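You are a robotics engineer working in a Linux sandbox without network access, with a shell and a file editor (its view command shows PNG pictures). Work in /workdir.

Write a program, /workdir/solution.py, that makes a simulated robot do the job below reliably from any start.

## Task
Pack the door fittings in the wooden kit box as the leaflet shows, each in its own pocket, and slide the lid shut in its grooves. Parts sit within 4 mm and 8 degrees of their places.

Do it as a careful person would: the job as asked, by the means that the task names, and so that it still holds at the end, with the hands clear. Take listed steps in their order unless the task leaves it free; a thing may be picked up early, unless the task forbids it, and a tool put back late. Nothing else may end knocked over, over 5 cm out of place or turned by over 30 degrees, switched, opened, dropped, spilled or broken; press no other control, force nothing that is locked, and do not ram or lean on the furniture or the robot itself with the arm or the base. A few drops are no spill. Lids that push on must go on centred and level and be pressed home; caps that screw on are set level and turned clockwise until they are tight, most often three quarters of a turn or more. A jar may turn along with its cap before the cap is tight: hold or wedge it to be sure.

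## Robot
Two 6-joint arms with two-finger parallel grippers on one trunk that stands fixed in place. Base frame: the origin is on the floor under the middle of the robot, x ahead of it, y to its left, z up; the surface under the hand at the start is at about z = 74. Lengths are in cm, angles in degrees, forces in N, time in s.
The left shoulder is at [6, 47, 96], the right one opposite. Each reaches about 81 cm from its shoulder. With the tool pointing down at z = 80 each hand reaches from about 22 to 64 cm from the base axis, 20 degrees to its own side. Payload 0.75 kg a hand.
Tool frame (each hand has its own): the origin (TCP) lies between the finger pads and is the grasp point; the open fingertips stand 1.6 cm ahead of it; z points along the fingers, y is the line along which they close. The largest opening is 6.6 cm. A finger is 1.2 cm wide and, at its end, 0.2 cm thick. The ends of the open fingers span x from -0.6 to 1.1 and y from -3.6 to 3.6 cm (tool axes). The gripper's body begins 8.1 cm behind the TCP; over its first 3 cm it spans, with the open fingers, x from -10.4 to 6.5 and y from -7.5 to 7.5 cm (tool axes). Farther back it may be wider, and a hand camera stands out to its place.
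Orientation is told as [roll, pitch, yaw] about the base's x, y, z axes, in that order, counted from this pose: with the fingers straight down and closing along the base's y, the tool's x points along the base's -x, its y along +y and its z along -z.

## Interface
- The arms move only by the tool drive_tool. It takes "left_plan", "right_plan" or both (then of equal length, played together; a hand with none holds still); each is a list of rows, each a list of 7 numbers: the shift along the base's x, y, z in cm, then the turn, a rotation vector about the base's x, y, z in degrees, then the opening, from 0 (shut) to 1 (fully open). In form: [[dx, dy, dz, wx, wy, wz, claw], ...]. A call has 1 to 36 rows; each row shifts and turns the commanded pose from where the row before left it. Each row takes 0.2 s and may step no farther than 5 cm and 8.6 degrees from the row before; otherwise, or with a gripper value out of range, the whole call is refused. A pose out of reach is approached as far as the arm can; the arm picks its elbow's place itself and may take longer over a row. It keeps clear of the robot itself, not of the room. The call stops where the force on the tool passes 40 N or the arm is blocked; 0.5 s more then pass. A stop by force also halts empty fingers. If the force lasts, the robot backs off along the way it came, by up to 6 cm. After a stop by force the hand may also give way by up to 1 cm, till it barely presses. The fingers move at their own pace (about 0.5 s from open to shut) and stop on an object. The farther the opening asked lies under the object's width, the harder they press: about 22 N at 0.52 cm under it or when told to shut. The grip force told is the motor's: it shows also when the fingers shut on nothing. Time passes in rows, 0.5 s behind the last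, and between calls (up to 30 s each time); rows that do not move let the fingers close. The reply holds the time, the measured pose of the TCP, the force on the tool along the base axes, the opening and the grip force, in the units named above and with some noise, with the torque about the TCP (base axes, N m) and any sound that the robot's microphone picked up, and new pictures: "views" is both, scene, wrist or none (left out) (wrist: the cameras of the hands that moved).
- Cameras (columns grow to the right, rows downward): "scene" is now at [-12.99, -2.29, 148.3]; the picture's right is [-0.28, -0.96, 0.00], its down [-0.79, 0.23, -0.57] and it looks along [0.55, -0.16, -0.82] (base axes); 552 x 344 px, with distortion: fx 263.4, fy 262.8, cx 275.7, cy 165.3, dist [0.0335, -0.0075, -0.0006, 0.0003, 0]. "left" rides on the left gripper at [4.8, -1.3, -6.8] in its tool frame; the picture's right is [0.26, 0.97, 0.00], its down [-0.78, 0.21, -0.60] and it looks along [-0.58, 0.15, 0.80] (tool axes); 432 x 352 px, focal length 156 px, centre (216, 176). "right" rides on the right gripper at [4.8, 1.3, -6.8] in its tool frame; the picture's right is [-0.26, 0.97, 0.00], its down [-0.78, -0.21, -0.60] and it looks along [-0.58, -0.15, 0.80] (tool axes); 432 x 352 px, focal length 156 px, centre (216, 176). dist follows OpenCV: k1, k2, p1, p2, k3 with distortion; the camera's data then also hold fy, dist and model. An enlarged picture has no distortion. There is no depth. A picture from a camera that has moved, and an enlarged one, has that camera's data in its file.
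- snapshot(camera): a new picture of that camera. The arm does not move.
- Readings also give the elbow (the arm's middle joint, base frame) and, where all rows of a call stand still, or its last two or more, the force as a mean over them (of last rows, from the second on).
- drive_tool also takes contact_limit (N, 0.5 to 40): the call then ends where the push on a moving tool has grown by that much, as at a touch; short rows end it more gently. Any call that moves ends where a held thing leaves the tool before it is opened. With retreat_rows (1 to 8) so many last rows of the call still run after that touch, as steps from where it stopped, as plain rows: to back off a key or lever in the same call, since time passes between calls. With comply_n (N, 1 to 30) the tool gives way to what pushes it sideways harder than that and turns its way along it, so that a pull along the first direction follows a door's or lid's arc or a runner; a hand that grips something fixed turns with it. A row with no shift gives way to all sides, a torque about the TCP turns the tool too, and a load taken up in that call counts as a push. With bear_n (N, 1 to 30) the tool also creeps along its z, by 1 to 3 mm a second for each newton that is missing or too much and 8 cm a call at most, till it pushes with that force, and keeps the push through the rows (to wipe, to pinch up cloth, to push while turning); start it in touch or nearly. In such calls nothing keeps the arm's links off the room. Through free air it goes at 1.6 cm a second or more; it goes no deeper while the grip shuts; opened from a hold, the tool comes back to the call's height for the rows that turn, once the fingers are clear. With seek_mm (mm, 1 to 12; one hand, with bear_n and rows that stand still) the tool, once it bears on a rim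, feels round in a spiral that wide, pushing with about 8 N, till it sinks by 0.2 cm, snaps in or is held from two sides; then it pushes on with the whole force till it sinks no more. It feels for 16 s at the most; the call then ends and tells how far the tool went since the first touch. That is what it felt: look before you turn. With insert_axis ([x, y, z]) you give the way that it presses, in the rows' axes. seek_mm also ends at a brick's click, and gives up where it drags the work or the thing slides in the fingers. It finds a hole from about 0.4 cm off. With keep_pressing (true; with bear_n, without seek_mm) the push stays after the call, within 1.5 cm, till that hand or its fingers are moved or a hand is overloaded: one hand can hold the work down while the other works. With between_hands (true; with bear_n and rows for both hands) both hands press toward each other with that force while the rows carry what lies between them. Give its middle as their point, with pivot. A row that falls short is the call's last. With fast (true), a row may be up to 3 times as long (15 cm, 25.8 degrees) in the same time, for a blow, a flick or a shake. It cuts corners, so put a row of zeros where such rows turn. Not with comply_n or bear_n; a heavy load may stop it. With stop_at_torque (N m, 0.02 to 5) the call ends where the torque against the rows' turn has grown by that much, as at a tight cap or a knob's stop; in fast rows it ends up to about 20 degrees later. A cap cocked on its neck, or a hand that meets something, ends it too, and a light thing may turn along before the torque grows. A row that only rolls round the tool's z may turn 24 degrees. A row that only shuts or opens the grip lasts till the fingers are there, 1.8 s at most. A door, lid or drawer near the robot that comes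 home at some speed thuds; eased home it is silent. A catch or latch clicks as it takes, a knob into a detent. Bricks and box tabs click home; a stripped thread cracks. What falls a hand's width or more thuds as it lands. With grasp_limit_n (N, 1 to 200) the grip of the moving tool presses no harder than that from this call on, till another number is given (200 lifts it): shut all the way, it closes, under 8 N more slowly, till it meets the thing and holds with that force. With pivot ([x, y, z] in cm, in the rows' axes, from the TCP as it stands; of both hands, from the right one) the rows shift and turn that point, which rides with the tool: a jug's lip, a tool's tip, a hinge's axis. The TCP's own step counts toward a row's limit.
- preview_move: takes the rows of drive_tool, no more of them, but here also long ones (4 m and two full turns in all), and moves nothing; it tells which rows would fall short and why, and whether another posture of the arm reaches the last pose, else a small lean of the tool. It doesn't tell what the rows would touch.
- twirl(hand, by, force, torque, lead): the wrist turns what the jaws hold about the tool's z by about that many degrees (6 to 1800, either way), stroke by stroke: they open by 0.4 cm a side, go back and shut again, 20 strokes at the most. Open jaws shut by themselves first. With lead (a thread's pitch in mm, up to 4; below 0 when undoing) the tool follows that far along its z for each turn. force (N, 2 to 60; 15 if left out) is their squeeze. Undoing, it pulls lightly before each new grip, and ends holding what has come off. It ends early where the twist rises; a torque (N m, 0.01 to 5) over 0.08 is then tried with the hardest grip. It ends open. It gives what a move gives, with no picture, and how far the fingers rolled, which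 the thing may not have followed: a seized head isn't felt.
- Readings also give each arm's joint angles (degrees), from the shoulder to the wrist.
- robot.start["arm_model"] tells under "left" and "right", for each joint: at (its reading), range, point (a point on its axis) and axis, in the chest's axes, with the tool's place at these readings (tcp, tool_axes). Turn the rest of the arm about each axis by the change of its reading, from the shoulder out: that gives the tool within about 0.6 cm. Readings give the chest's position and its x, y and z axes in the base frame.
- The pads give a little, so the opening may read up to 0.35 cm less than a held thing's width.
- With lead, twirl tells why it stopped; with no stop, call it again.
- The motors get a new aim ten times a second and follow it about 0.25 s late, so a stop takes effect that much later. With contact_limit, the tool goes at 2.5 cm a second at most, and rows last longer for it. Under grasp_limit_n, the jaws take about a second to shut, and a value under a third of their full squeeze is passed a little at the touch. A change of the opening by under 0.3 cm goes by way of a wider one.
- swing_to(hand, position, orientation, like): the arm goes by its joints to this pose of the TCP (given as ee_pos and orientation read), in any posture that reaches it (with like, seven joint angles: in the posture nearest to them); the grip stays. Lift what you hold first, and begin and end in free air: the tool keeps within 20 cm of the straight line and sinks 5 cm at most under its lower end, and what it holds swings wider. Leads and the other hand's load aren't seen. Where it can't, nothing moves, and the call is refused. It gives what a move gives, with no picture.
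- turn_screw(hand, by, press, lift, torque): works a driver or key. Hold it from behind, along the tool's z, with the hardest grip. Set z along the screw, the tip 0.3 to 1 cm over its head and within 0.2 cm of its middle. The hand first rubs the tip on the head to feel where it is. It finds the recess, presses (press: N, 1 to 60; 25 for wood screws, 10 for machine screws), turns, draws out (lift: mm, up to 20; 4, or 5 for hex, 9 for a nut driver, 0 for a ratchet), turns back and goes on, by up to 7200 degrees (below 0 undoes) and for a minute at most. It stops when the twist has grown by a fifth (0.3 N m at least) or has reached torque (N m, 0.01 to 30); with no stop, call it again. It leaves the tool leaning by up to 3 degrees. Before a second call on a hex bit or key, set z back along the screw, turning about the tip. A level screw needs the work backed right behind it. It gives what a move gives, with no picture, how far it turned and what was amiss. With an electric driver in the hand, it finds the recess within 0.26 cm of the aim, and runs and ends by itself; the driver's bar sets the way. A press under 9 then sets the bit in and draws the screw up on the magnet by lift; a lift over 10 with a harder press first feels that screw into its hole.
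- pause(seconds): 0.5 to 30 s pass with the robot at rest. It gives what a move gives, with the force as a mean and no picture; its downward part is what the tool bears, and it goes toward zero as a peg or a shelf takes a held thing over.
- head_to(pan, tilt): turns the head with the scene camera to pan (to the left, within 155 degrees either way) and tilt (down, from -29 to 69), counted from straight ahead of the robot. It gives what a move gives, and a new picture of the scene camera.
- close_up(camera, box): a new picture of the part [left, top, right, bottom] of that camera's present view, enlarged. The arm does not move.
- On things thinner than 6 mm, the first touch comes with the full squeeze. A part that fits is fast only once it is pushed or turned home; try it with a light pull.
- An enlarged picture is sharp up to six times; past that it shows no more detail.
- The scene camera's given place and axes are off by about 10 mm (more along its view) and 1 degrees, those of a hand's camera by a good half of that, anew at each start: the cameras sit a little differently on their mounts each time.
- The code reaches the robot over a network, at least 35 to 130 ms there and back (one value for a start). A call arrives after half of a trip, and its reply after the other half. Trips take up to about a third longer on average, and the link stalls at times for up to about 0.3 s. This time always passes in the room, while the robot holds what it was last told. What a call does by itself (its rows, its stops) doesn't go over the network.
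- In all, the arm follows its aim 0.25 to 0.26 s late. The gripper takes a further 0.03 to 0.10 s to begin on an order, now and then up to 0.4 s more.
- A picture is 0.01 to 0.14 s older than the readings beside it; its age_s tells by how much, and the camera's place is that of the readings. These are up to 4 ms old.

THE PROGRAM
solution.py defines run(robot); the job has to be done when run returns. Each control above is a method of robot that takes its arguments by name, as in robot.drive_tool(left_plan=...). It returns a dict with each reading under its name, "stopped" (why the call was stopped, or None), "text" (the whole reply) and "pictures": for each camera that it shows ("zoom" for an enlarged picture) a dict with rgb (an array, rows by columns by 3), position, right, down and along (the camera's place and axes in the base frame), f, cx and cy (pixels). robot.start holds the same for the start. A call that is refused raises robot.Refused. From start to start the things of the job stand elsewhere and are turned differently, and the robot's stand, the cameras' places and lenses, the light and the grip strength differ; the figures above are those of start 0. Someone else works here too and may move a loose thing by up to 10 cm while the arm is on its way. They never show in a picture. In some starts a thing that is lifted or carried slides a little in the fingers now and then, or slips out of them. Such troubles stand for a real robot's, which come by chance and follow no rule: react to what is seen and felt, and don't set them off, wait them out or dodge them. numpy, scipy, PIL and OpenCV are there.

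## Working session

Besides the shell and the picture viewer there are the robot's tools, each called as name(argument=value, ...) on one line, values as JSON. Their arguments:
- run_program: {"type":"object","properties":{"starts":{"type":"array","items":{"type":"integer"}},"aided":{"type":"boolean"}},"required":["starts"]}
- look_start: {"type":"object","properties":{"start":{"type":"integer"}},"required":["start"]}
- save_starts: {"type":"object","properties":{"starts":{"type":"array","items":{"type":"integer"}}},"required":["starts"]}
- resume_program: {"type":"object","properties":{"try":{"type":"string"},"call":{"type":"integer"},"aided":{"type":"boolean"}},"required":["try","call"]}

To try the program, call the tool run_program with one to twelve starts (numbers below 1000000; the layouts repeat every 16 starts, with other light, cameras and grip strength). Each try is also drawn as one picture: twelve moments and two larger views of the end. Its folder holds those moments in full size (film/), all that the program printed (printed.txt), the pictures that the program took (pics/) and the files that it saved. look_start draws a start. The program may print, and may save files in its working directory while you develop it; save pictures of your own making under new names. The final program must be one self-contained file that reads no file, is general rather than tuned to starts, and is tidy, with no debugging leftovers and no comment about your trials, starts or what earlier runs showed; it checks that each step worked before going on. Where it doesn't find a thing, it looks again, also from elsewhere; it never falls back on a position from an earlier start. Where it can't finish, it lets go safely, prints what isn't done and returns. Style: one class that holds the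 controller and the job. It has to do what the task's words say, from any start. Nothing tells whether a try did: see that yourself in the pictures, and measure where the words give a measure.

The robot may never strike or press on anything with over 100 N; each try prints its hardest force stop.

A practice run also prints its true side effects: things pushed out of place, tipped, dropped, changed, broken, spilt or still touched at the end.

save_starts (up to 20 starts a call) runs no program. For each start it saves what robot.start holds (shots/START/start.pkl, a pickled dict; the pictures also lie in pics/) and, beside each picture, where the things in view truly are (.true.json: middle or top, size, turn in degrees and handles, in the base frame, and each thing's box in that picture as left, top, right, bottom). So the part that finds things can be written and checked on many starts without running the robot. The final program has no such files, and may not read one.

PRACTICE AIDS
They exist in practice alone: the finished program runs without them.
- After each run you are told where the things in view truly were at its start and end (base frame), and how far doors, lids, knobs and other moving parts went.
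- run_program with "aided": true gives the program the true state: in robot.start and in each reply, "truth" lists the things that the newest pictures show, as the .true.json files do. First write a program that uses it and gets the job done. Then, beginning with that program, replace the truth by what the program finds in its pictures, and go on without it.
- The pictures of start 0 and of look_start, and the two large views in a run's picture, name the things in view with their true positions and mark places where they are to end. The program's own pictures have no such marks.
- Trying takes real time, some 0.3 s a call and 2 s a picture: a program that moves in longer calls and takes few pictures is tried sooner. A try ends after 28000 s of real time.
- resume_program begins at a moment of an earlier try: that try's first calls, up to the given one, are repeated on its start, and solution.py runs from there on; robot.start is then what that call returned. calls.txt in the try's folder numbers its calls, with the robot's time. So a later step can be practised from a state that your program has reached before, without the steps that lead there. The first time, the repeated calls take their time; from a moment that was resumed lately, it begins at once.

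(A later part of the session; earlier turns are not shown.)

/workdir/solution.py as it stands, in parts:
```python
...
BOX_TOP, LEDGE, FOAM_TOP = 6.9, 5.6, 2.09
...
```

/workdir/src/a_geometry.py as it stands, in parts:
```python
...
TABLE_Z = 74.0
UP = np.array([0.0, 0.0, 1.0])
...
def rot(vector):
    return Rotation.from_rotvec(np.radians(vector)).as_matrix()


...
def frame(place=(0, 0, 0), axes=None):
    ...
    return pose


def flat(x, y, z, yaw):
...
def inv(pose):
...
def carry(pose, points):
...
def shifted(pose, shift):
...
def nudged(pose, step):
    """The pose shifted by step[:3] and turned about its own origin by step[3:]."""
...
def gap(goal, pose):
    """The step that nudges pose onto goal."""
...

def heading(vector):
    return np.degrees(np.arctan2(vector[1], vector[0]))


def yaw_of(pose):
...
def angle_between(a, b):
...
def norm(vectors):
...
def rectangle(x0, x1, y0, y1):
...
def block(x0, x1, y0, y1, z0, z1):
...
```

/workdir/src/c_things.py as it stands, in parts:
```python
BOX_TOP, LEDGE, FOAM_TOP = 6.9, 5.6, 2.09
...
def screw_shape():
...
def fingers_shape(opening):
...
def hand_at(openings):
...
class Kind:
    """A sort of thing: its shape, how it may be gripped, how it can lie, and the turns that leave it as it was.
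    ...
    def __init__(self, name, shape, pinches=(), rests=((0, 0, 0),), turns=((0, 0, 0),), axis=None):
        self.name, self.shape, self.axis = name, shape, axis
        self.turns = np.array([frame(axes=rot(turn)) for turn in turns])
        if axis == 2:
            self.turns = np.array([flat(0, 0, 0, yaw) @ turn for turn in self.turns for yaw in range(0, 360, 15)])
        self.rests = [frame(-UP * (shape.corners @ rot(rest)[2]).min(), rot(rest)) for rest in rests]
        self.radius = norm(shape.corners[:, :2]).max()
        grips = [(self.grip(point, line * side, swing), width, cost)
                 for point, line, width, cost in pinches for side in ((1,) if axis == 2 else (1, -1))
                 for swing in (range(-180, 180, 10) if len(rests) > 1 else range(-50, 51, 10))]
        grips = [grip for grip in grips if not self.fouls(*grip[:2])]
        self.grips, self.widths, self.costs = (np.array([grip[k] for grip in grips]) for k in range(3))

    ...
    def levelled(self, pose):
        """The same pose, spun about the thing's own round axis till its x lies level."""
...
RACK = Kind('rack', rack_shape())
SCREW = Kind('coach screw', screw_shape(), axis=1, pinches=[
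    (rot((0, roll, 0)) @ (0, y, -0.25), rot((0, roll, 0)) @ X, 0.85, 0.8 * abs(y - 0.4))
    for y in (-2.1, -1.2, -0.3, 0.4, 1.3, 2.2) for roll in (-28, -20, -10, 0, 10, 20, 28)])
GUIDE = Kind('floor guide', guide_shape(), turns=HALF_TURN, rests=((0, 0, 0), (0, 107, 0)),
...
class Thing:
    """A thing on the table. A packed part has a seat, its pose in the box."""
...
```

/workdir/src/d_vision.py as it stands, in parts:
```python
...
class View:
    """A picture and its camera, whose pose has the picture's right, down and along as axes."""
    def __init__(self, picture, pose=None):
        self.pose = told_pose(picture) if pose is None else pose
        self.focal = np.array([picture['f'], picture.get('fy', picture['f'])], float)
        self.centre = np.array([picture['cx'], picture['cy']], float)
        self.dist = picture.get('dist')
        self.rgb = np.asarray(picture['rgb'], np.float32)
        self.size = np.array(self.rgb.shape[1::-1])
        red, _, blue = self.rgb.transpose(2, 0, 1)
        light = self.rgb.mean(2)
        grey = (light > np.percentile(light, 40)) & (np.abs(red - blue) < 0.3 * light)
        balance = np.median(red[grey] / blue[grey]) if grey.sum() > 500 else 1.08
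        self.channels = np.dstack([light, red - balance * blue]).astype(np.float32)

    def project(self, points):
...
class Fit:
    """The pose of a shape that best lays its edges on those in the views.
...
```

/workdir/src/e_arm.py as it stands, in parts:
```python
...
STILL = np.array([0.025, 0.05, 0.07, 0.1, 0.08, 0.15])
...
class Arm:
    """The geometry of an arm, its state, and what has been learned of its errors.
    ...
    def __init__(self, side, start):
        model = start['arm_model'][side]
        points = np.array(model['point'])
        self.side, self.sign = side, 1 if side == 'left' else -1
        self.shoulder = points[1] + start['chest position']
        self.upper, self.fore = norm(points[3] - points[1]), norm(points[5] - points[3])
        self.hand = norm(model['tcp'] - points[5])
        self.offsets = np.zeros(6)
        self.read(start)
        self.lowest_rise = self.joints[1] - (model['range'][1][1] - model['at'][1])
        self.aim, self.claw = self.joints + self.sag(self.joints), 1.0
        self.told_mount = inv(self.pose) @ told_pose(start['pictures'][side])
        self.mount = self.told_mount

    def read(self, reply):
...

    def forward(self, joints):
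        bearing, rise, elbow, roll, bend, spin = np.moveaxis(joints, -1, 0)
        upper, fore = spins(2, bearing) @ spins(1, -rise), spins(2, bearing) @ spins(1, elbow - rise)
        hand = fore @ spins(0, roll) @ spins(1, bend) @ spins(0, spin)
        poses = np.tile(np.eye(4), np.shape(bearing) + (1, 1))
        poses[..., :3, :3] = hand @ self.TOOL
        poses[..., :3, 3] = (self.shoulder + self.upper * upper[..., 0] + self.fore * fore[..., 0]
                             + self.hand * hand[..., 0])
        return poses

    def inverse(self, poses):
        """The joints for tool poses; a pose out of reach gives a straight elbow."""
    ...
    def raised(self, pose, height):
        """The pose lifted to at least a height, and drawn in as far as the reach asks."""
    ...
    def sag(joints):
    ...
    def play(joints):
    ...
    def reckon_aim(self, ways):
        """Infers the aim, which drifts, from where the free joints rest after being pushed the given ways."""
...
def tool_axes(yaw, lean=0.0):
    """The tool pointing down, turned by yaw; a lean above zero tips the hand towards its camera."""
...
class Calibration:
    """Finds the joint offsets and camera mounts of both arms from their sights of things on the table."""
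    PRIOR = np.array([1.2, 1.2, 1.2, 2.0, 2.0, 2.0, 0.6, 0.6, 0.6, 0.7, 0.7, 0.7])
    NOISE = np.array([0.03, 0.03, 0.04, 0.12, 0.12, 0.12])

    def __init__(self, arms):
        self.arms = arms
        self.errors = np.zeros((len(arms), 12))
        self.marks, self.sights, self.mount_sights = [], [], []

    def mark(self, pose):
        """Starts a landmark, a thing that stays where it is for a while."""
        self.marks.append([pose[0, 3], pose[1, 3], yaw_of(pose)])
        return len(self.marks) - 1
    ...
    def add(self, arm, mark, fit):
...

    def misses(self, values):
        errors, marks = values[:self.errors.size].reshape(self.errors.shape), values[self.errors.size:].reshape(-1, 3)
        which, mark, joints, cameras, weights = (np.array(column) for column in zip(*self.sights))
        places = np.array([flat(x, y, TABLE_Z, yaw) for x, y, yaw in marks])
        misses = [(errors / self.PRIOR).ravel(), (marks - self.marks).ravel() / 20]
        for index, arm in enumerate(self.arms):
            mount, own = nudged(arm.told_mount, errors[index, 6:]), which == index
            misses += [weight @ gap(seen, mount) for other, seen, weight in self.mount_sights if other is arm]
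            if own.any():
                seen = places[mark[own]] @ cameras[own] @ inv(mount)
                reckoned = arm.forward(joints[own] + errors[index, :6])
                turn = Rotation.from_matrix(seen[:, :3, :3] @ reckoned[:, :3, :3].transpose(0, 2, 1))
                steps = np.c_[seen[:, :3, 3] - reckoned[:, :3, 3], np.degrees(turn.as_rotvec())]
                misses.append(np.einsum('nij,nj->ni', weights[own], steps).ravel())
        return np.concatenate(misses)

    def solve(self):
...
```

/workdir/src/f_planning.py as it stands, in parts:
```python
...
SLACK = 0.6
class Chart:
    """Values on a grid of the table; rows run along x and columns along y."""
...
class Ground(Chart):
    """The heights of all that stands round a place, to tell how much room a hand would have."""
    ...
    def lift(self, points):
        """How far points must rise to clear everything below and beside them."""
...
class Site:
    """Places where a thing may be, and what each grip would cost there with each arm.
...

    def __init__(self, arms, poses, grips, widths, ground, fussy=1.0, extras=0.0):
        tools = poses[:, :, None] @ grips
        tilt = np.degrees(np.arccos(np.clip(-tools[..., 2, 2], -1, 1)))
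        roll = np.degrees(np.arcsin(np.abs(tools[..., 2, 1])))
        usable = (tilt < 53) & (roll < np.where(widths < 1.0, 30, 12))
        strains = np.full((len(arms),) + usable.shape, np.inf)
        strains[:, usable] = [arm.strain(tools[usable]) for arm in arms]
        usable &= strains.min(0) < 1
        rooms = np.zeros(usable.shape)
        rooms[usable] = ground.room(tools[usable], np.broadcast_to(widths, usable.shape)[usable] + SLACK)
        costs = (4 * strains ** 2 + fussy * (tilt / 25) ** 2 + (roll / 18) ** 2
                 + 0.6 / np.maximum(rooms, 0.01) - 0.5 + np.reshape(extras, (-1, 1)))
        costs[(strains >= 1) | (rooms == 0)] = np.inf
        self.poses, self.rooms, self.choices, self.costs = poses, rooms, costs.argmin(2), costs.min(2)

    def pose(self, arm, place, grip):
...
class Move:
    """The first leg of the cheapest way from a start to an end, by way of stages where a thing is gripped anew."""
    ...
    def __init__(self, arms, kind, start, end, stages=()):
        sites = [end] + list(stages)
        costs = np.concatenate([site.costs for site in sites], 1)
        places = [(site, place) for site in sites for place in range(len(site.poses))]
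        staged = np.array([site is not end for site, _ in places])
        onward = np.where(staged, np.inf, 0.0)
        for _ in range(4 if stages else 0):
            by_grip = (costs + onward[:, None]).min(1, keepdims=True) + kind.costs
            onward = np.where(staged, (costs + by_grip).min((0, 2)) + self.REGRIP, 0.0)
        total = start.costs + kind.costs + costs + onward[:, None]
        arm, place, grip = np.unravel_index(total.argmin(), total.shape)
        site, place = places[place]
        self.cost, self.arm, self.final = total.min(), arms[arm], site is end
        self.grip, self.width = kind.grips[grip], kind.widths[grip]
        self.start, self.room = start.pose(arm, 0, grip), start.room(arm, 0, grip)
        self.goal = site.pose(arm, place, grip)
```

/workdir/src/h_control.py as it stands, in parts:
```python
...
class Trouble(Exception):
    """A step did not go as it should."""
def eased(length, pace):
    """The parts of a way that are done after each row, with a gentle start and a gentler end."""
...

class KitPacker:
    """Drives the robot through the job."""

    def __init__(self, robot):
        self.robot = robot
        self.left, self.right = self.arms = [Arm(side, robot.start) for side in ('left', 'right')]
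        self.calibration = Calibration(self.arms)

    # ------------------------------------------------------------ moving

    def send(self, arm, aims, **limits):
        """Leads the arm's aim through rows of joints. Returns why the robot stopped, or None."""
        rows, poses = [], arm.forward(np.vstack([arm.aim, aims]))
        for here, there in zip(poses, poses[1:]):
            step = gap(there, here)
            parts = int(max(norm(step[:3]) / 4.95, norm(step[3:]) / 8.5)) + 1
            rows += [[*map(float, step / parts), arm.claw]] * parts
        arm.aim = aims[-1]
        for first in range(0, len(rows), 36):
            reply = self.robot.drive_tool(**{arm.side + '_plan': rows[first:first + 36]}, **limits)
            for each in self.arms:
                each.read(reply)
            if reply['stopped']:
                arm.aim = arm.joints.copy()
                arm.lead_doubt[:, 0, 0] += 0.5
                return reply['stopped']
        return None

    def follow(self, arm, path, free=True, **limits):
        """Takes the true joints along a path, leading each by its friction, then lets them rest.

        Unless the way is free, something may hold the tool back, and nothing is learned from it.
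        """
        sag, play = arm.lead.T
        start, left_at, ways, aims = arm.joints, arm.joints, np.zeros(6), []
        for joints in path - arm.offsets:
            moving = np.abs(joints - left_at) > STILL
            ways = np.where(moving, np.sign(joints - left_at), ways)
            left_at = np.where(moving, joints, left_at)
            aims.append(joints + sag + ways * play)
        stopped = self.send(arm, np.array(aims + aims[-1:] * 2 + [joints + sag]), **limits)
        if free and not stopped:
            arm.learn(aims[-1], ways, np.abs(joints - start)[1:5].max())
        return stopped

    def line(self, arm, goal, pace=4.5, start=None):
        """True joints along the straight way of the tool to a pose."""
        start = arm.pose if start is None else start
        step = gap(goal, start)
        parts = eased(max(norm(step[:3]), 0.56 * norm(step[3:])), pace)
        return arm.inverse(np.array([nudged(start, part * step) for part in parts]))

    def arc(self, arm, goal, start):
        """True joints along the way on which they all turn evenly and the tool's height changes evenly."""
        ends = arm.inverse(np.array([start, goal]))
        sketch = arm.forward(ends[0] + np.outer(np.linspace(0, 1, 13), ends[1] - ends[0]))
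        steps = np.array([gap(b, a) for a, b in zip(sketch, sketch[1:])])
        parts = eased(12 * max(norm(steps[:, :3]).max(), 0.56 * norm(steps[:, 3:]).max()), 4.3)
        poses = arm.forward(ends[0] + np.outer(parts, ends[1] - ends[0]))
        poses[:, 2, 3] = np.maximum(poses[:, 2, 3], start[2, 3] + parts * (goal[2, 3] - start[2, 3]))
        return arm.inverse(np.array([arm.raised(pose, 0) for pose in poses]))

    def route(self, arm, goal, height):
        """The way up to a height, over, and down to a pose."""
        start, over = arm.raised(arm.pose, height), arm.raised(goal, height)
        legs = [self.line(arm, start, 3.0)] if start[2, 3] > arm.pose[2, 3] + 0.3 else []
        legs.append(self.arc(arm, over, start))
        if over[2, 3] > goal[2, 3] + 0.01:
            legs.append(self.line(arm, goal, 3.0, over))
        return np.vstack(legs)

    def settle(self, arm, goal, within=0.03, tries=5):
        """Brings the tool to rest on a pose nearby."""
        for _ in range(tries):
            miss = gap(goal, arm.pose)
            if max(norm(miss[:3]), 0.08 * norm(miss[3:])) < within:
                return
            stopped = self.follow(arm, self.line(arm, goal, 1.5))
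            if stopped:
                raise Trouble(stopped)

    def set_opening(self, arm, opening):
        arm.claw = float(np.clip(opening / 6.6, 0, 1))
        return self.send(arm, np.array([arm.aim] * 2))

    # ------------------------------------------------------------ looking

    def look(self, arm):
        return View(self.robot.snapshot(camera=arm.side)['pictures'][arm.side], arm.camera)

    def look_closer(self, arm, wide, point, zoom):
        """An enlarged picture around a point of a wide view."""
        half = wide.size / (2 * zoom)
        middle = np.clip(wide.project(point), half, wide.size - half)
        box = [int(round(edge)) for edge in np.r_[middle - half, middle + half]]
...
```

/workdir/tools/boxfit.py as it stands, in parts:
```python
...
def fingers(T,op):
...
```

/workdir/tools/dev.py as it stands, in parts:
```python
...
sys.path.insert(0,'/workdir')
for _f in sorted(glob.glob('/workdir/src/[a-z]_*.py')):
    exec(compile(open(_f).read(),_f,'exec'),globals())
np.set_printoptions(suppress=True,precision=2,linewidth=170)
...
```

```bash
cd /workdir && df -h . | tail -1 && python3 - <<'E'
s=open('src/c_things.py').read()
s=s.replace("SCREW = Kind('coach screw', screw_shape(), axis=1, pinches=[","SCREW = Kind('coach screw', screw_shape(), axis=1, rests=((-2.2, 0, 0),), pinches=[")
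open('src/c_things.py','w').write(s)
s=open('src/a_geometry.py').read()
s=s.replace('''def heading(vector):''','''def spread_about(pivot, pose, sizes):
    """Nudges of a pose, as columns, that come of shifts along and turns about the axes of a pivot."""
    shifts, turns = pivot[:3, :3] * sizes[:3], pivot[:3, :3] * sizes[3:]
    swings = np.cross(np.radians(turns.T), pose[:3, 3] - pivot[:3, 3]).T
    return np.block([[shifts, swings], [np.zeros((3, 3)), turns]])


def heading(vector):''')
open('src/a_geometry.py','w').write(s)
s=open('src/e_arm.py').read()
s=s.replace("self.aim, self.claw = self.joints + self.sag(self.joints), 1.0","self.aim, self.claw = self.joints + self.sag(self.joints), 1.0\n        self.load, self.held = None, None")
s=s.replace('''    def forward(self, joints):''','''    def skin(self, tool):
        """Points on the hand and on what it holds, with the tool at a pose."""
        load = [] if self.load is None else [carry(self.held, self.load.kind.shape.corners)]
        return carry(tool, np.vstack([hand_at(self.opening)] + load))

    def forward(self, joints):''')
s=s.replace('''    def misses(self, values):''','''    def add_fingers(self, arm, fit):
        self.mount_sights.append((arm, inv(fit.pose) @ arm.camera, np.diag(1 / self.FINGER_NOISE)))

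    def misses(self, values):''')
s=s.replace('''    NOISE = np.array([0.03, 0.03, 0.04, 0.12, 0.12, 0.12])
''','''    NOISE = np.array([0.03, 0.03, 0.04, 0.12, 0.12, 0.12])
    FINGER_NOISE = np.array([0.05, 0.04, 0.07, 0.35, 0.35, 0.15])
''')
open('src/e_arm.py','w').write(s)
s=open('src/f_planning.py').read()
s=s.replace('''        costs = (4 * strains ** 2 + fussy''','''        alike = np.array([np.einsum('...ij,ij', tools[..., :3, :3], arm.pose[:3, :3]) for arm in arms])
        costs = (4 * strains ** 2 + 0.2 * (3 - alike) + fussy''')
open('src/f_planning.py','w').write(s)
s=open('src/h_control.py').read()
s=s[:s.index('class KitPacker:')]+'''class KitPacker:
    """Drives the robot through the job."""
    SAFE_Z = TABLE_Z + BOX_TOP + 1.6

    def __init__(self, robot):
        self.robot = robot
        self.left, self.right = self.arms = [Arm(side, robot.start) for side in ('left', 'right')]
        self.calibration = Calibration(self.arms)
        self.box = self.lid = self.clutter = self.bare = self.scene_pose = self.picture = None
        self.things = []

    # ------------------------------------------------------------ moving

    def send(self, arm, aims, look=False, **options):
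        """Leads the arm's aim through rows of joints. Returns the robot's last reply."""
        rows, poses = [], arm.forward(np.vstack([arm.aim, aims]))
        for here, there in zip(poses, poses[1:]):
            step = gap(there, here)
            parts = int(max(norm(step[:3]) / 4.95, norm(step[3:]) / 8.5)) + 1
            rows += [[*map(float, step / parts), arm.claw]] * parts
        arm.aim = aims[-1]
        for first in range(0, len(rows), 36):
            views = 'wrist' if look and first + 36 >= len(rows) else 'none'
            reply = self.robot.drive_tool(**{arm.side + '_plan': rows[first:first + 36]}, views=views, **options)
            for each in self.arms:
                each.read(reply)
            if reply['stopped']:
                arm.aim = arm.joints + arm.sag(arm.joints)
                break
        self.picture = reply['pictures'].get(arm.side)
        return reply

    def follow(self, arm, path, free=True, opening=None, **options):
        """Takes the true joints along a path, leading each by its friction.

        Unless the way is free, something may hold the tool back. The jaws go to a new opening first.
        """
        left_at, ways, aims = arm.joints, np.zeros(6), []
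        if opening is not None and abs(opening - 6.6 * arm.claw) > 0.05:
            arm.claw, aims = min(opening / 6.6, 1.0), [arm.aim] * 3
        for joints in path - arm.offsets:
            moving = np.abs(joints - left_at) > STILL
            ways = np.where(moving, np.sign(joints - left_at), ways)
            left_at = np.where(moving, joints, left_at)
            aims.append(joints + arm.sag(joints) + ways * arm.play(joints))
        start = arm.joints
        stopped = self.send(arm, np.array(aims), **options)['stopped']
        if stopped:
            raise Trouble(stopped)
        if free:
            arm.reckon_aim(np.where(np.abs(arm.joints - start) > STILL, ways, 0))

    def line(self, arm, goal, pace=3.0, start=None):
        """True joints along the straight way of the tool to a pose."""
        start = arm.pose if start is None else start
        step = gap(goal, start)
        parts = eased(max(norm(step[:3]), 0.56 * norm(step[3:])), pace)
        return arm.inverse(np.array([arm.raised(nudged(start, part * step), 0) for part in parts]))

    def arc(self, arm, goal, start):
        """True joints along the way on which they all turn evenly and the tool does not dip."""
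        ends = arm.inverse(np.array([start, goal]))
        sketch = arm.forward(ends[0] + np.outer(np.linspace(0, 1, 13), ends[1] - ends[0]))
        steps = np.array([gap(b, a) for a, b in zip(sketch, sketch[1:])])
        parts = eased(12 * max(norm(steps[:, :3]).max(), 0.56 * norm(steps[:, 3:]).max()), 4.3)
        poses = arm.forward(ends[0] + np.outer(parts, ends[1] - ends[0]))
        poses[:, 2, 3] = start[2, 3] + parts * (goal[2, 3] - start[2, 3])
        return arm.inverse(np.array([arm.raised(pose, 0) for pose in poses]))

    def aloft(self, arm, pose):
        """A tool pose raised till the hand and its load clear all that stands on the table."""
        return shifted(pose, UP * max(self.SAFE_Z - arm.skin(pose)[:, 2].min(), 0))

    def travel(self, arm, goal, **options):
        """Takes the tool up, over and down to a pose."""
        start, over = self.aloft(arm, arm.pose), self.aloft(arm, goal)
        legs = [self.line(arm, start)] if start[2, 3] > arm.pose[2, 3] + 0.3 else []
        legs.append(self.arc(arm, arm.raised(over, 0), arm.raised(start, 0)))
        if over[2, 3] > goal[2, 3] + 0.01:
            legs.append(self.line(arm, goal, start=over))
        self.follow(arm, np.vstack(legs), **options)

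    def settle(self, arm, goal, within, tries=4):
        """Brings the tool to rest near a pose; within holds the misses allowed along the tool's axes."""
        for _ in range(tries):
            miss = gap(goal, arm.pose)
            if (np.abs(miss[:3] @ goal[:3, :3]) < within).all() and norm(miss[3:]) < 1.5:
                return True
            self.follow(arm, self.line(arm, goal, 1.5), free=norm(miss[:3]) < 0.5)
        return False

    def set_opening(self, arm, opening, **options):
        arm.claw = float(np.clip(opening / 6.6, 0, 1))
        return self.send(arm, np.array([arm.aim]), **options)

    def park(self, arm):
        """Takes a hand out of the way, and out of the scene camera's view of the table."""
        place = (20, 48, 106) if arm is self.left else (14, -72, 106)
        if norm(arm.pose[:3, 3] - place) > 4:
            self.travel(arm, frame(place, tool_axes(heading(place - arm.shoulder))))

    # ------------------------------------------------------------ looking

    def look(self, arm):
        """The hand camera's view, from the picture that came with the last move or from a new one."""
        if self.picture is None:
            self.send(arm, np.array([arm.aim]), look=True)
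        picture, self.picture = self.picture, None
        return View(picture, arm.camera)

    def look_closer(self, arm, wide, point, zoom):
        """An enlarged picture around a point of a wide view."""
        half = wide.size / (2 * zoom)
        middle = np.clip(wide.project(point), half, wide.size - half)
        box = [int(round(edge)) for edge in np.r_[middle - half, middle + half]]
        return View(self.robot.close_up(camera=arm.side, box=box)['pictures']['zoom'], wide.pose)

    def backdrop(self, arm, thing, correction=np.eye(4)):
        """The shapes and poses of all that may hide a thing from a hand camera, or stand behind it."""
        scene = [(other.kind.shape, correction @ other.pose) for other in self.things
                 if other is not thing and other is not arm.load and norm(other.place - thing.place) < 26]
        if arm.load not in (None, thing):
            scene.append((arm.load.kind.shape, arm.pose @ arm.held))
        return scene + [(fingers_shape(arm.opening), arm.pose)]
'''
open('src/h_control.py','w').write(s)
E
cat runs/005_start0/calls.txt | head -8 | cut -c1-220; python3 - <<'E'
import pickle
st,log=pickle.load(open('/workdir/runs/007_start3/log.pkl','rb'))
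seen=set()
for t,n,k,r in log:
    if n not in seen: seen.add(n); print(n,[x for x in r if 'right' not in x], {c:[(q,v) for q,v in p.items() if q!='rgb'] for c,p in r['pictures'].items()} if n in('close_up','head_to') else '')
print([ (k,r['pictures']['zoom']['rgb'].shape,r['pictures']['zoom']['f'],r['pictures']['zoom']['cx'],r['pictures']['zoom']['cy']) for t,n,k,r in log if t=='scene' and n=='close_up'][:3])
E
```

```text
/dev/vda        252G  1.8G   80G   3% /
1 3.1 s drive_tool
2 4.3 s head_to
3 7.8 s drive_tool
4 10.6 s drive_tool
5 12.2 s drive_tool
6 15.1 s drive_tool
7 18.7 s drive_tool
8 22.1 s drive_tool
drive_tool ['stopped', 'text', 't', 'left_ee_pos', 'left_orientation', 'left_wrist_force', 'left_torque', 'left_opening', 'left_finger_force', 'left_joint angles', 'left_elbow', "left joints allow a turn about the tool's z of", 'chest position', 'chest axes', 'head pan, tilt', 'truth', 'pictures'] 
head_to ['stopped', 'text', 't', 'left_ee_pos', 'left_orientation', 'left_wrist_force', 'left_torque', 'left_opening', 'left_finger_force', 'left_joint angles', 'left_elbow', 'chest position', 'chest axes', 'head pan, tilt', 'truth', 'pictures'] {'scene': [('position', array([-1.2020e+01, -1.0000e-02,  1.4906e+02])), ('right', array([-8.e-04, -1.e+00,  0.e+00])), ('down', array([-7.656e-01,  6.000e-04, -6.433e-01])), ('along', array([ 6.433e-01, -5.000e-04, -7.656e-01])), ('f', 233.7), ('cx', 275.7), ('cy', 165.3), ('fy', 233.2), ('dist', array([ 0.0335, -0.0075, -0.0006,  0.0003,  0.    ])), ('model', 'radial'), ('age_s', 0.076)]}
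snapshot ['stopped', 'text', 'taken', 'truth', 'pictures'] 
close_up ['stopped', 'text', '2.00 times; it has an f, cx and cy of its own', 'truth', 'pictures'] {'zoom': [('position', array([26.7 ,  2.62, 87.77])), ('right', array([-0.316 ,  0.9471, -0.0567])), ('down', array([0.7756, 0.2922, 0.5595])), ('along', array([ 0.5465,  0.1328, -0.8269])), ('f', 311.1), ('cx', 206.0), ('cy', 182.0), ('age_s', 0.093)]}
[({'camera': 'scene', 'box': [209, 104, 347, 190]}, (347, 552, 3), 937.4, 266.8, 246.4), ({'camera': 'scene', 'box': [210, 153, 348, 239]}, (347, 552, 3), 937.4, 262.9, 50.0), ({'camera': 'scene', 'box': [154, 110, 292, 196]}, (347, 552, 3), 941.4, 486.2, 222.5)]
```

```bash
cd /workdir && cat > src/j_handling.py <<'E'

    def calibrate(self):
        """Shows the box and the lid to each hand's camera from several sides, to learn the arms' errors."""
        marks = [(thing, self.calibration.mark(thing.pose)) for thing in (self.box, self.lid)]
        for arm in self.arms:
            bearing, good = heading(self.lid.place - arm.shoulder), 0
            for ahead, aside, z, turn, lean in ((0, 10, 94, 0, 10), (6, 10, 89, 35, 15), (2, 12, 88, -55, 0),
                                                (4, 10, 87, -125, -10), (-3, 12, 86, 115, 10),
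                                                (6, 6, 88, 5, 32), (2, 8, 85, 45, -15)):
                goal = frame((self.lid.place[0] + ahead, aside * arm.sign, z),
                             tool_axes(bearing + arm.sign * turn, lean))
                self.travel(arm, arm.raised(self.aloft(arm, goal), 0), opening=6.6, look=True)
                view, doubt = self.look(arm), (1.0, 0.7, 0.5, 0.3)[min(good, 3)]
                for thing, mark in marks:
                    spread = spread_about(arm.pose, thing.pose, doubt * np.repeat([1.2, 2.5], 3))
                    fit = Fit([view], thing.kind.shape, thing.pose, spread, self.backdrop(arm, thing))
                    if fit.share > 0.6 and fit.found > 100:
                        self.calibration.add(arm, mark, fit)
                        good += 1
                if good:
                    self.calibration.solve()
                    for thing, mark in marks:
                        thing.pose = self.calibration.place(mark)
            if good < 5:
                raise Trouble(f'the {arm.side} camera does not find the box and the lid')
            view = self.look(arm) if self.picture else View(view.picture, arm.camera)
            close = self.look_closer(arm, view, arm.pose[:3, 3], 2)
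            fit = Fit([view, close], fingers_shape(arm.opening), arm.pose,
                      spread_about(arm.pose, arm.pose, (0.1, 0.1, 0.15, 0.5, 0.5, 1.0)))
            if fit.share > 0.5:
                self.calibration.add_fingers(arm, fit)
                self.calibration.solve()
            self.park(arm)
        for thing, mark in marks:
            thing.pose = self.calibration.place(mark)

    # ------------------------------------------------------------ planning

    def ground(self, thing, middle, half=20.0):
        """The heights round a place, leaving one thing out."""
        others = [other for other in self.things if other is not thing and norm(other.place - middle) < half + 25]
        return Ground(others, self.clutter, middle, half)

    def site(self, thing, poses, grip=None, fussy=1.0, half=20.0):
        """What it would cost to hold a thing at these poses: with any grip, or with one arm's present one."""
        kind, poses = thing.kind, np.array(poses)
        ground = self.ground(thing, poses[:, :3, 3].mean(0), half)
        if grip is None:
            return Site(self.arms, poses[:, None] @ kind.turns, kind.grips, kind.widths, ground, fussy)
        return Site([grip], poses[:, None] @ kind.turns, inv(grip.held)[None], np.array([grip.opening]), ground, fussy)

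    def free_spots(self, thing, barred=()):
        """Spots with room for a thing and a hand, and how much room there is at each."""
        free = (self.bare.values > 0).astype(np.uint8)
        outlines = [carry(other.pose, other.kind.shape.corners) for other in self.things if other is not thing]
        for outline in outlines + list(barred):
            cells = np.round((outline[:, 1::-1] - self.bare.low[::-1]) / self.bare.cell).astype(np.int32)
            cv2.fillConvexPoly(free, cv2.convexHull(cells), 0)
        room = self.bare.cell * ndimage.distance_transform_edt(np.pad(free, 1))[1:-1, 1:-1]
        enough = room > thing.kind.radius + 1.2
        return self.bare.spots()[enough], room[enough]

    def stages(self, thing, barred=()):
        """Places on the table where a part can be put down, near either arm or between the two."""
        spots, room = self.free_spots(thing, barred)
        left, right = (norm(spots - arm.shoulder[:2]) for arm in self.arms)
        base = 0.1 * norm(spots - thing.place[:2]) + 2.5 * np.maximum(thing.kind.radius + 4.5 - room, 0)
        chosen = []
        for demerit in (np.abs(left - 45), np.abs(right - 45), np.maximum(left, right),
                        np.maximum(left - 6, right + 6), np.maximum(left + 6, right - 6)) * 2:
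            demerit = demerit + base + sum(1000 * (norm(spots - spot) < 6) for spot in chosen)
            if len(spots) and demerit.min() < 500:
                chosen.append(spots[demerit.argmin()])
        kind = thing.kind
        present = max(kind.rests, key=lambda rest: ((rest @ kind.turns)[:, 2, :3] @ thing.pose[2, :3]).max())
        rests = [kind.rests[0]] + ([] if present is kind.rests[0] else [present])
        return [self.site(thing, [flat(x, y, TABLE_Z, yaw) @ rest for rest in rests
                                  for yaw in range(0, 360, 360 if kind.axis == 2 and rest[2, 2] == 1 else 30)])
                for x, y in chosen]

    def plan(self, thing, end, stages=()):
        return Move(self.arms, thing.kind, self.site(thing, [thing.pose]), end, stages)

    # ------------------------------------------------------------ handling

    def rested(self, kind, seen):
        """The pose of a thing as it must lie on the table, from one seen with a camera's small errors."""
        for rest in kind.rests:
            for up in (rest @ kind.turns)[:, 2, :3]:
                upright = seen[:3, :3] @ up
                if angle_between(upright, UP) < 3 and abs(seen[2, 3] - TABLE_Z - rest[2, 3]) < 0.45:
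                    return frame((*seen[:2, 3], TABLE_Z + rest[2, 3]),
                                 rot(np.degrees(np.cross(upright, UP))) @ seen[:3, :3])
        return seen

    def sight(self, arm, thing, wide, doubt=1.0):
        """Finds a thing in the hand camera's view near where it is thought to be. Returns the pose seen."""
        kind, small = thing.kind, thing.kind.radius < 5
        view = self.look_closer(arm, wide, thing.place, 2.2 if kind is SCREW else 3) if small else wide
        turn = 0.01 if kind.axis == 2 and thing.pose[2, 2] ** 2 > 0.96 else 5 if small else 1
        spread = spread_about(frame(thing.place), thing.pose, (0.5 * doubt, 0.5 * doubt, 0.2, 0.5, 0.5, turn * doubt))
        fit = Fit([view], kind.shape, thing.pose, spread, self.backdrop(arm, thing))
        if fit.share < 0.45 or fit.found < 25:
            raise Trouble(f'the {kind.name} is not where it was')
        seen = kind.levelled(fit.pose)
        thing.pose = self.rested(kind, seen)
        return seen

    def lookout(self, arm, thing, tool):
        """The pose above a grip from which the open hand sees the thing without touching anything."""
        ground = self.ground(None, thing.place)
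        tool = shifted(tool, UP * max(ground.lift(carry(tool, hand_at(6.6))) + 1.2, 4.0))
        return arm.raised(tool, 0)

    def take(self, thing, end, stages=()):
        """Looks at a thing from close by and grips it so that it can go on to the end. Returns the move."""
        move, seen, arm = self.plan(thing, end, stages), None, None
        for _ in range(4):
            if not np.isfinite(move.cost):
                raise Trouble(f'there is no way to grip the {thing.kind.name}')
            tool = move.start @ move.grip
            if arm is move.arm and norm(gap(tool, arm.pose)[3:]) < 32 and norm(gap(tool, arm.pose)[:2]) < 3:
                break
            arm = move.arm
            self.park(self.right if arm is self.left else self.left)
            self.travel(arm, self.lookout(arm, thing, tool), opening=6.6, look=True)
            wide = self.look(arm)
            seen = self.sight(arm, thing, wide)
            move = self.plan(thing, end, stages)
        else:
            raise Trouble(f'no steady view of the {thing.kind.name}')
        seen = seen @ inv(thing.pose) @ move.start
        self.grip(arm, thing, seen, move)
        return move

    def grip(self, arm, thing, seen, move):
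        """Lowers the hand round a thing at the pose seen and shuts it."""
        tool = seen @ move.grip
        spare = SLACK + 1.2 * move.room
        above = shifted(tool, UP * (arm.pose[2, 3] - tool[2, 3]))
        path = np.vstack([self.line(arm, above, 2.0), self.line(arm, tool, 1.5, above)])
        self.follow(arm, path, free=thing.kind is not SCREW, opening=move.width + spare)
        if not self.settle(arm, tool, (0.3, 0.3 * spare, 0.17)) and arm.pose[2, 3] > tool[2, 3] + 0.4:
            raise Trouble(f'the fingers do not get round the {thing.kind.name}')
        self.set_opening(arm, 0)
        if not -0.45 < arm.opening - move.width < 0.3:
            raise Trouble(f'the fingers missed the {thing.kind.name}')
        planned = inv(move.grip)
        arm.load, arm.held = thing, nudged(planned, gap(inv(arm.pose) @ seen, planned) * [1, 0, 1, 0, 1, 0])

    def check_grip(self, arm, wide):
        """Measures how the part lies in the fingers."""
        thing = arm.load
        guess, pinch = arm.pose @ arm.held, arm.pose @ frame(PINCH)
        thing.pose = guess
        view = self.look_closer(arm, wide, thing.place, 1.6 if thing.kind is SCREW else 2.5)
        for sizes, enough in (((0.15, 0.04, 0.15, 0.7, 3, 1), 0.6), ((0.7, 0.05, 0.7, 1, 15, 2), 0.45)):
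            fit = Fit([view], thing.kind.shape, guess, spread_about(pinch, guess, sizes), self.backdrop(arm, thing))
            if fit.share > enough:
                arm.held = inv(arm.pose) @ fit.pose
                return True
        return False

    def let_go(self, arm):
        """Opens the jaws a little and lifts the hand clear of what it held."""
        thing, arm.load = arm.load, None
        thing.pose = arm.pose @ arm.held
        self.set_opening(arm, arm.opening + SLACK + 0.15)
        self.follow(arm, self.line(arm, self.aloft(arm, arm.pose)), look=True)

    def set_down(self, arm, goal):
        """Carries the load to a pose on the table and leaves it there."""
        thing = arm.load
        self.travel(arm, self.aloft(arm, goal @ inv(arm.held)), look=thing.kind.radius < 5)
        if thing.kind.radius < 5:
            self.check_grip(arm, self.look(arm))
        tool = goal @ inv(arm.held)
        self.follow(arm, self.line(arm, shifted(tool, -0.25 * UP), 2.0), free=False)
        if arm.pose[2, 3] > tool[2, 3] + 0.1:
            self.follow(arm, self.line(arm, shifted(tool, -0.5 * UP), 1.0), free=False)
        self.let_go(arm)
        thing.pose = self.rested(thing.kind, thing.pose)
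E
sed -i 's/        self.pose = told_pose(picture) if pose is None else pose/        self.picture, self.pose = picture, told_pose(picture) if pose is None else pose/' src/d_vision.py
sed -i 's/view = self.look(arm) if self.picture else View(view.picture, arm.camera)/view = View(view.picture, arm.camera)/' src/j_handling.py
cat > src/k_job.py <<'E'

    # ------------------------------------------------------------ the job

    def set_lid_aside(self):
        """Lays the lid on a free stretch of the table, to make room for the box."""
        board = rectangle(-14.45, 14.45, -8.9, 8.9)
        raise NotImplementedError

    def station(self):
        """Where the box should stand for both arms to reach into it, and the parts that are in its way."""
        rows = np.flatnonzero(self.bare.at(np.c_[np.arange(10, 60, 0.5), np.full(100, self.box.place[1])]))
        x = max(10 + 0.5 * rows[0] + 8.5, 35.0)
        yaw = 90 * np.sign(yaw_of(self.box.pose))
        best = None
        for y in self.box.place[1] + np.arange(-14.0, 14.1):
            goal = flat(x, y, TABLE_Z, yaw)
            swept = np.vstack([carry(pose, block(-15, 15, -9.4, 9.4, 0, 1)) for pose in (self.box.pose, goal)])
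            hull = cv2.convexHull(swept[:, :2].astype(np.float32))
            gaps = {thing: -max(cv2.pointPolygonTest(hull, tuple(corner), True)
                                for corner in carry(thing.pose, thing.kind.shape.corners)[::3, :2].tolist())
                    for thing in self.things if thing is not self.box}
            blockers = [thing for thing in gaps if gaps[thing] < (-0.5 if thing.kind is RACK else 0.6)]
            cost = (0.25 * (y + 2 * np.sign(yaw)) ** 2 / 4 + sum(np.clip(2 - room, 0, 1.5) for room in gaps.values())
                    + sum(100 if thing.kind in (RACK, LID) else 3 for thing in blockers))
            if best is None or cost < best[0]:
                best = cost, goal, blockers, swept
        return best[1:]

    def draw_box(self):
        """Draws the box towards the robot by its nearer wall."""
        goal, blockers, swept = self.station()
        move = self.take(self.box, self.site(self.box, [goal], half=32))
        arm = move.arm
        self.follow(arm, self.line(arm, shifted(goal @ inv(arm.held), 0.1 * UP), 1.5), free=False)
        self.let_go(arm)
        self.box.pose = flat(*self.box.place[:2], TABLE_Z, yaw_of(self.box.pose))
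        self.sight(arm, self.box, self.look(arm), 3)

    def find_box(self, arm, wide, doubt=1.0):
        """The box as a hand's camera sees it. The parts in it go along with it."""
        seen = self.sight(arm, self.box, wide, doubt)
        self.box.pose = flat(*seen[:2, 3], TABLE_Z, yaw_of(seen))
        for thing in self.things:
            if thing.seat is not None:
                thing.pose = self.box.pose @ thing.seat
        return seen

    def bring_over(self, arm, seat, goal):
        """Holds the load just above its pocket. Returns the tool's pose for the part seated."""
        thing = arm.load
        self.travel(arm, self.aloft(arm, goal @ inv(arm.held)), look=True)
        wide = self.look(arm)
        seen = self.find_box(arm, wide)
        self.check_grip(arm, wide)
        site = self.site(thing, [self.box.pose @ seat], arm)
        if not np.isfinite(site.costs.min()):
            raise Trouble(f'the {thing.kind.name} lies badly in the fingers')
        own = inv(self.box.pose) @ site.pose(0, 0, 0)
        depth = FOAM_TOP - carry(seat, thing.kind.shape.corners)[:, 2].min()
        low = shifted(seen @ own @ inv(arm.held), UP * (depth + 0.6))
        above = arm.raised(shifted(low, UP * (arm.pose[2, 3] - low[2, 3])), 0)
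        self.follow(arm, np.vstack([self.line(arm, above, 2.0), self.line(arm, low, 1.5, above)]), look=True)
        wide = self.look(arm)
        seen = self.find_box(arm, wide, 0.3)
        self.check_grip(arm, wide)
        return seen @ own @ inv(arm.held), depth

    def insert(self, arm, tool, depth):
        raise NotImplementedError

    def pack(self, kind, seat):
        """Puts one part in its pocket."""
        for _ in range(4):
            end = self.site(Thing(kind, seat), [self.box.pose @ seat], fussy=2.0)
            loose = [thing for thing in self.things if thing.kind is kind and thing.seat is None]
            thing = min(loose, key=lambda thing: self.plan(thing, end).cost)
            stages = self.stages(thing) if self.plan(thing, end).cost > 1.5 * Move.REGRIP else ()
            move = self.take(thing, end, stages)
            if not move.final:
                self.set_down(move.arm, move.goal)
                continue
            self.insert(move.arm, *self.bring_over(move.arm, seat, move.goal))
            self.let_go(move.arm)
            thing.seat, thing.pose = seat, self.box.pose @ seat
            return
E
cat > /tmp/t.py <<'E'
exec(open('/workdir/tools/dev.py').read())
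class R: pass
def setup(n):
    R.start=pickle.load(open(f'shots/{n}/start.pkl','rb')); k=KitPacker(R); T={}
    for f in glob.glob(f'shots/{n}/pics/*.true.json'):
        for t in json.load(open(f))['things']: T[(t['name'],tuple(t['centre']))]=t
    for t in T.values():
        kind=[x for x in(BOX,LID,SCREW,GUIDE,DISC,STOP,WAX,SPACER) if x.name in t['name']][0]
        P=flat(*t['centre'][:2],74,t['yaw'])@kind.rests[0]
        if kind is SCREW and t['centre'][2]>74.8: P=flat(*t['centre'],t['yaw'])
        k.things.append(Thing(kind,P))
    k.box,k.lid=[[t for t in k.things if t.kind is x][0] for x in(BOX,LID)]
    racks=[(53.98,21.81,-98.4),(53.27,22.52,-89.7),(58.31,17.5,-90),(48.65,33.4,-89),(53.38,22.52,-90.2),(49.56,21.88,-76.3),(48.09,32.9,-90),(53.16,32.56,-89.6)]
    if n<8: k.things.append(Thing(RACK,flat(*racks[n][:2],74,racks[n][2])))
    k.clutter=Chart((0,-130),(100,70),.25,74); k.bare=Chart((10,-130),(90,70),.25,0); s=k.bare.spots(); b=k.box.place
    k.bare.values[(s[...,0]>k.lid.place[0]-11)&(s[...,0]<b[0]+12)&(s[...,1]<b[1]+38)&(s[...,1]>b[1]-42)]=1
    s=k.clutter.spots(); k.clutter.values[(s[...,0]>b[0]+14)&(np.abs(s[...,1]-b[1])<23)]=100
    return k
def desc(m):
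    if not np.isfinite(m.cost): return 'NONE'
    a,b=m.start@m.grip,m.goal@m.grip; t=lambda T:int(angle_between(T[:3,2],-UP))
    return f'{m.arm.side[0]}{m.cost:.0f}/{t(a)}'+('' if m.final else f'>({m.goal[0,3]:.0f},{m.goal[1,3]:.0f})')
if __name__=='__main__':
  for n in map(int,sys.argv[1:]):
    k=setup(n); t0=time.time(); k.things.remove(k.lid); goal,bl,sw=k.station(); m=k.plan(k.box,k.site(k.box,[goal],half=32))
    out=[f'{n} box {k.box.place[:2]}->{goal[:2,3]} {[t.kind.name[-5:] for t in bl]} {desc(m)} |']; k.box.pose=goal
    for t in bl: t.pose=shifted(t.pose,(22,0,0))
    for kind,seat in SEATS:
        o=[]
        for _ in range(4):
            end=k.site(Thing(kind,seat),[k.box.pose@seat],fussy=2.0); loose=[t for t in k.things if t.kind is kind and t.seat is None]
            t=min(loose,key=lambda t:k.plan(t,end).cost); m=k.plan(t,end)
            if m.cost>1.5*Move.REGRIP: m=k.plan(t,end,k.stages(t))
            o.append(desc(m))
            if not np.isfinite(m.cost) or m.final: break
            t.pose=m.goal
        t.seat,t.pose=seat,k.box.pose@seat; out.append(kind.name.split()[-1][:3]+':'+','.join(o))
    print(*out,f'{time.time()-t0:.0f}s',flush=True)
E
cp /tmp/t.py tools/plantest.py; export OMP_NUM_THREADS=1; (python3 tools/plantest.py 0 1 2 3 4 5 6 7 > /tmp/o1 2>&1 & python3 tools/plantest.py 8 9 10 11 12 13 14 15 > /tmp/o2 2>&1; wait); cat /tmp/o1 /tmp/o2
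```

```text
Traceback (most recent call last):
  File "/workdir/tools/plantest.py", line 1, in <module>
    exec(open('/workdir/tools/dev.py').read())
    ~~~~^^^^^^^^^^^^^^^^^^^^^^^^^^^^^^^^^^^^^^
  File "<string>", line 4, in <module>
  File "/workdir/src/j_handling.py", line 2
    def calibrate(self):
IndentationError: unexpected indent
Traceback (most recent call last):
  File "/workdir/tools/plantest.py", line 1, in <module>
    exec(open('/workdir/tools/dev.py').read())
    ~~~~^^^^^^^^^^^^^^^^^^^^^^^^^^^^^^^^^^^^^^
  File "<string>", line 4, in <module>
  File "/workdir/src/j_handling.py", line 2
    def calibrate(self):
IndentationError: unexpected indent
```

```bash
cd /workdir && python3 - <<'E'
s=open('tools/dev.py').read()
s=s.replace("""for _f in sorted(glob.glob('/workdir/src/[a-z]_*.py')):
    exec(compile(open(_f).read(),_f,'exec'),globals())""","""open('/tmp/all_src.py','w').write(_s:=''.join(open(_f).read() for _f in sorted(glob.glob('/workdir/src/[a-z]_*.py'))))
exec(compile(_s,'/tmp/all_src.py','exec'),globals())""")
open('tools/dev.py','w').write(s)
E
export OMP_NUM_THREADS=1; (python3 tools/plantest.py 0 1 2 3 4 5 6 7 > /tmp/o1 2>&1 & python3 tools/plantest.py 8 9 10 11 12 13 14 15 > /tmp/o2 2>&1; wait); cat /tmp/o1 /tmp/o2
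```

```text
0 box [59.1 -4.6]->[35.  -4.6] [] r3/19 | scr:l5/20 scr:l1/2 scr:l4/22 scr:l6/0 gui:r3/19 dis:r0/0 dis:r0/0 sto:r1/0 sto:r1/0 pot:r5/19 spa:l4/19 spa:l1/0 spa:l2/9 spa:l5/19 2s
1 box [61.1 -4.4]->[35.  -4.4] [] r3/19 | scr:l29/24>(53,0),r17/20>(51,-40),r5/20 scr:l21/20>(53,0),r7/24 scr:l13/23 scr:l15/20>(42,27),l4/24 gui:r19/29>(52,-0),l7/19 dis:r0/0 dis:r2/19 sto:r1/0 sto:r2/9 pot:r2/9 spa:l9/29 spa:l6/29 spa:l1/9 spa:l1/0 10s
2 box [ 64.5 -10.9]->[38.5 -0.9] ['pacer', 'screw'] r2/19 | scr:l8/27 scr:l2/2 scr:l9/32 scr:NONE gui:r8/29 dis:r0/0 dis:r0/0 sto:r1/0 sto:r1/0 pot:r2/9 spa:l4/19 spa:l0/0 spa:l1/9 spa:l9/39 3s
3 box [55.8  0.7]->[35.   0.7] [] l2/19 | scr:l5/20 scr:l1/0 scr:l1/0 scr:l10/2>(47,21),l0/2 gui:r1/0 dis:r0/0 dis:r0/0 sto:r1/0 sto:r1/0 pot:r1/0 spa:l4/19 spa:l0/0 spa:l1/0 spa:l4/19 2s
4 box [58.9 -8.4]->[35.  -1.4] [] r1/9 | scr:l5/19 scr:l1/2 scr:l2/12 scr:l4/20 gui:r1/0 dis:r0/0 dis:r1/0 sto:r1/0 sto:r1/0 pot:r1/0 spa:l4/19 spa:l0/0 spa:l1/9 spa:l3/19 2s
5 box [60.8 -4.8]->[35.  -4.8] [] r3/19 | scr:l5/20 scr:l1/2 scr:l2/7 scr:l7/20 gui:r1/0 dis:r0/0 dis:r2/19 sto:r1/0 sto:r11/29>(48,-32),r1/0 pot:r1/0 spa:l4/19 spa:l1/0 spa:l2/9 spa:l5/19 1s
6 box [54.5 -0.3]->[35.  -0.3] [] r2/19 | scr:l5/20 scr:l1/2 scr:l1/2 scr:l12/7>(47,20),l0/2 gui:r1/0 dis:r0/0 dis:r1/9 sto:r1/0 sto:r4/0 pot:r1/0 spa:l4/19 spa:l0/0 spa:l1/0 spa:l3/9 2s
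7 box [58.   6.4]->[35.   1.4] [] l2/9 | scr:l5/20 scr:l1/2 scr:l2/10 scr:l3/2 gui:r1/0 dis:r0/0 dis:r0/0 sto:r2/9 sto:r6/29 pot:r1/0 spa:l4/19 spa:l0/0 spa:l1/0 spa:l2/9 1s
8 box [59.  -6.5]->[35.  -1.5] [] r2/9 | scr:l6/20 scr:l1/2 scr:l1/2 scr:l5/24 gui:r3/19 dis:r0/0 dis:r0/0 sto:r1/0 sto:r5/19 pot:r1/0 spa:l4/19 spa:l0/0 spa:l1/9 spa:l9/39 1s
9 box [58.2  7.2]->[35.   4.2] [] l1/9 | scr:l5/19 scr:l1/2 scr:l1/2 scr:l3/12 gui:r1/0 dis:r1/9 dis:r1/9 sto:r1/0 sto:NONE pot:r1/0 spa:l4/19 spa:l0/0 spa:l1/0 spa:l3/20 2s
10 box [59.6  6.9]->[35.   5.9] [] l2/9 | scr:l5/20 scr:l1/7 scr:l1/7 scr:l1/2 gui:r1/0 dis:r0/0 dis:r0/0 sto:r1/9 sto:r17/39>(43,-22),r1/0 pot:r1/0 spa:l4/19 spa:l0/0 spa:l0/0 spa:l1/0 2s
11 box [61.3  8.1]->[35.5  3.1] [] l2/19 | scr:l6/20 scr:l1/2 scr:l1/2 scr:l2/12 gui:r1/0 dis:r0/0 dis:r0/0 sto:r1/0 sto:r3/19 pot:r1/0 spa:l4/19 spa:l0/0 spa:l0/0 spa:l1/9 1s
12 box [ 59.5 -11.7]->[35.  -8.7] [] r1/0 | scr:l6/20 scr:l0/2 scr:l1/2 scr:NONE gui:r1/0 dis:r0/0 dis:r1/0 sto:r1/0 sto:r2/9 pot:r1/0 spa:l4/9 spa:l2/9 spa:r4/9 spa:l7/29 3s
13 box [54.8  6.8]->[35.   4.8] [] l1/0 | scr:l5/19 scr:l0/2 scr:l0/2 scr:l1/2 gui:r1/0 dis:r0/0 dis:r14/39>(42,-20),r0/0 sto:r1/9 sto:r1/0 pot:r1/0 spa:l4/19 spa:l0/0 spa:l0/0 spa:l1/0 2s
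14 box [58.8 -9.5]->[35.  -5.5] [] r1/9 | scr:l5/20 scr:l0/0 scr:l0/2 scr:l2/10 gui:r1/0 dis:r0/0 dis:r1/9 sto:r1/0 sto:r1/0 pot:r7/29 spa:l4/19 spa:l1/9 spa:l3/9 spa:l5/19 1s
15 box [59.7 -4.5]->[35.5 -3.5] [] r3/19 | scr:l5/19 scr:l1/2 scr:l3/12 scr:l6/29 gui:r1/0 dis:r0/0 dis:r0/0 sto:r1/0 sto:r1/9 pot:r3/19 spa:l4/19 spa:l0/0 spa:l2/9 spa:l4/19 2s
```

```bash
cd /workdir && python3 - <<'E'
s=open('src/f_planning.py').read()
s=s.replace("ground, fussy=1.0, extras=0.0):","ground, fussy=1.0):")
s=s.replace("usable = (tilt < 53) & (roll < np.where(widths < 1.0, 30, 12))","usable = (tilt < 62) & (roll < 38)")
s=s.replace("""                 + 0.6 / np.maximum(rooms, 0.01) - 0.5 + np.reshape(extras, (-1, 1)))""","""                 + 0.6 / np.maximum(rooms, 0.01) - 0.5)""")
s=s.replace("""        self.poses, self.rooms, self.choices, self.costs = poses, rooms, costs.argmin(2), costs.min(2)""","""        self.poses, self.widths, self.rooms = poses, widths, rooms
        self.choices, self.costs = costs.argmin(2), costs.min(2)""")
s=s.replace("""        self.start, self.room = start.pose(arm, 0, grip), start.room(arm, 0, grip)
        self.goal = site.pose(arm, place, grip)""","""        self.start, self.goal = start.pose(arm, 0, grip), site.pose(arm, place, grip)
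        self.opening = min(start.widths[grip] + SLACK + 1.2 * start.room(arm, 0, grip), 6.6)""")
open('src/f_planning.py','w').write(s)
s=open('src/c_things.py').read()
s=s.replace("(-28, -20, -10, 0, 10, 20, 28)","(-28, -20, -10, 0, 10, 20, 28)").replace("range(-50, 51, 10)","range(-60, 61, 10)")
open('src/c_things.py','w').write(s)
s=open('src/j_handling.py').read()
s=s.replace('''    def plan(self, thing, end, stages=()):
        return Move(self.arms, thing.kind, self.site(thing, [thing.pose]), end, stages)
''','''    def plan(self, thing, end, stages=()):
        """The best move. As a last resort the jaws come down askew, and turn the part as they shut."""
        kind, ground = thing.kind, self.ground(thing, thing.place)
        for skew in (0,) if kind.axis == 2 or not stages else (0, 15, -15, 30, -30):
            poses = nudged(thing.pose, np.r_[np.zeros(5), skew]) @ kind.turns
            start = Site(self.arms, poses[None], kind.grips, kind.widths + abs(skew) / 12, ground)
            move = Move(self.arms, kind, start, end, stages)
            move.cost += abs(skew) / 3
            if skew == 0 or move.cost < best.cost:
                best = move
            if best.cost < 20:
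                break
        return best
''')
s=s.replace("spare = SLACK + 1.2 * move.room\n","spare = move.opening - move.width\n").replace("opening=move.width + spare","opening=move.opening")
open('src/j_handling.py','w').write(s)
E
export OMP_NUM_THREADS=1; python3 tools/plantest.py 2 9 12
```

```text
2 box [ 64.5 -10.9]->[38.5 -0.9] ['pacer', 'screw'] r2/19 | scr:l8/27 scr:l2/2 scr:l9/32 scr:NONE gui:r8/29 dis:r0/0 dis:r0/0 sto:r1/0 sto:r1/0 pot:r2/9 spa:l4/19 spa:l0/0 spa:l1/9 spa:l9/39 2s
9 box [58.2  7.2]->[35.   4.2] [] l1/9 | scr:l5/19 scr:l1/2 scr:l1/2 scr:l3/12 gui:r1/0 dis:r1/9 dis:r1/9 sto:r1/0 sto:NONE pot:r1/0 spa:l4/19 spa:l0/0 spa:l1/0 spa:l3/20 1s
12 box [ 59.5 -11.7]->[35.  -8.7] [] r1/0 | scr:l6/20 scr:l0/2 scr:l1/2 scr:NONE gui:r1/0 dis:r0/0 dis:r1/0 sto:r1/0 sto:r2/9 pot:r1/0 spa:l4/9 spa:l2/9 spa:r4/9 spa:l7/29 2s
```

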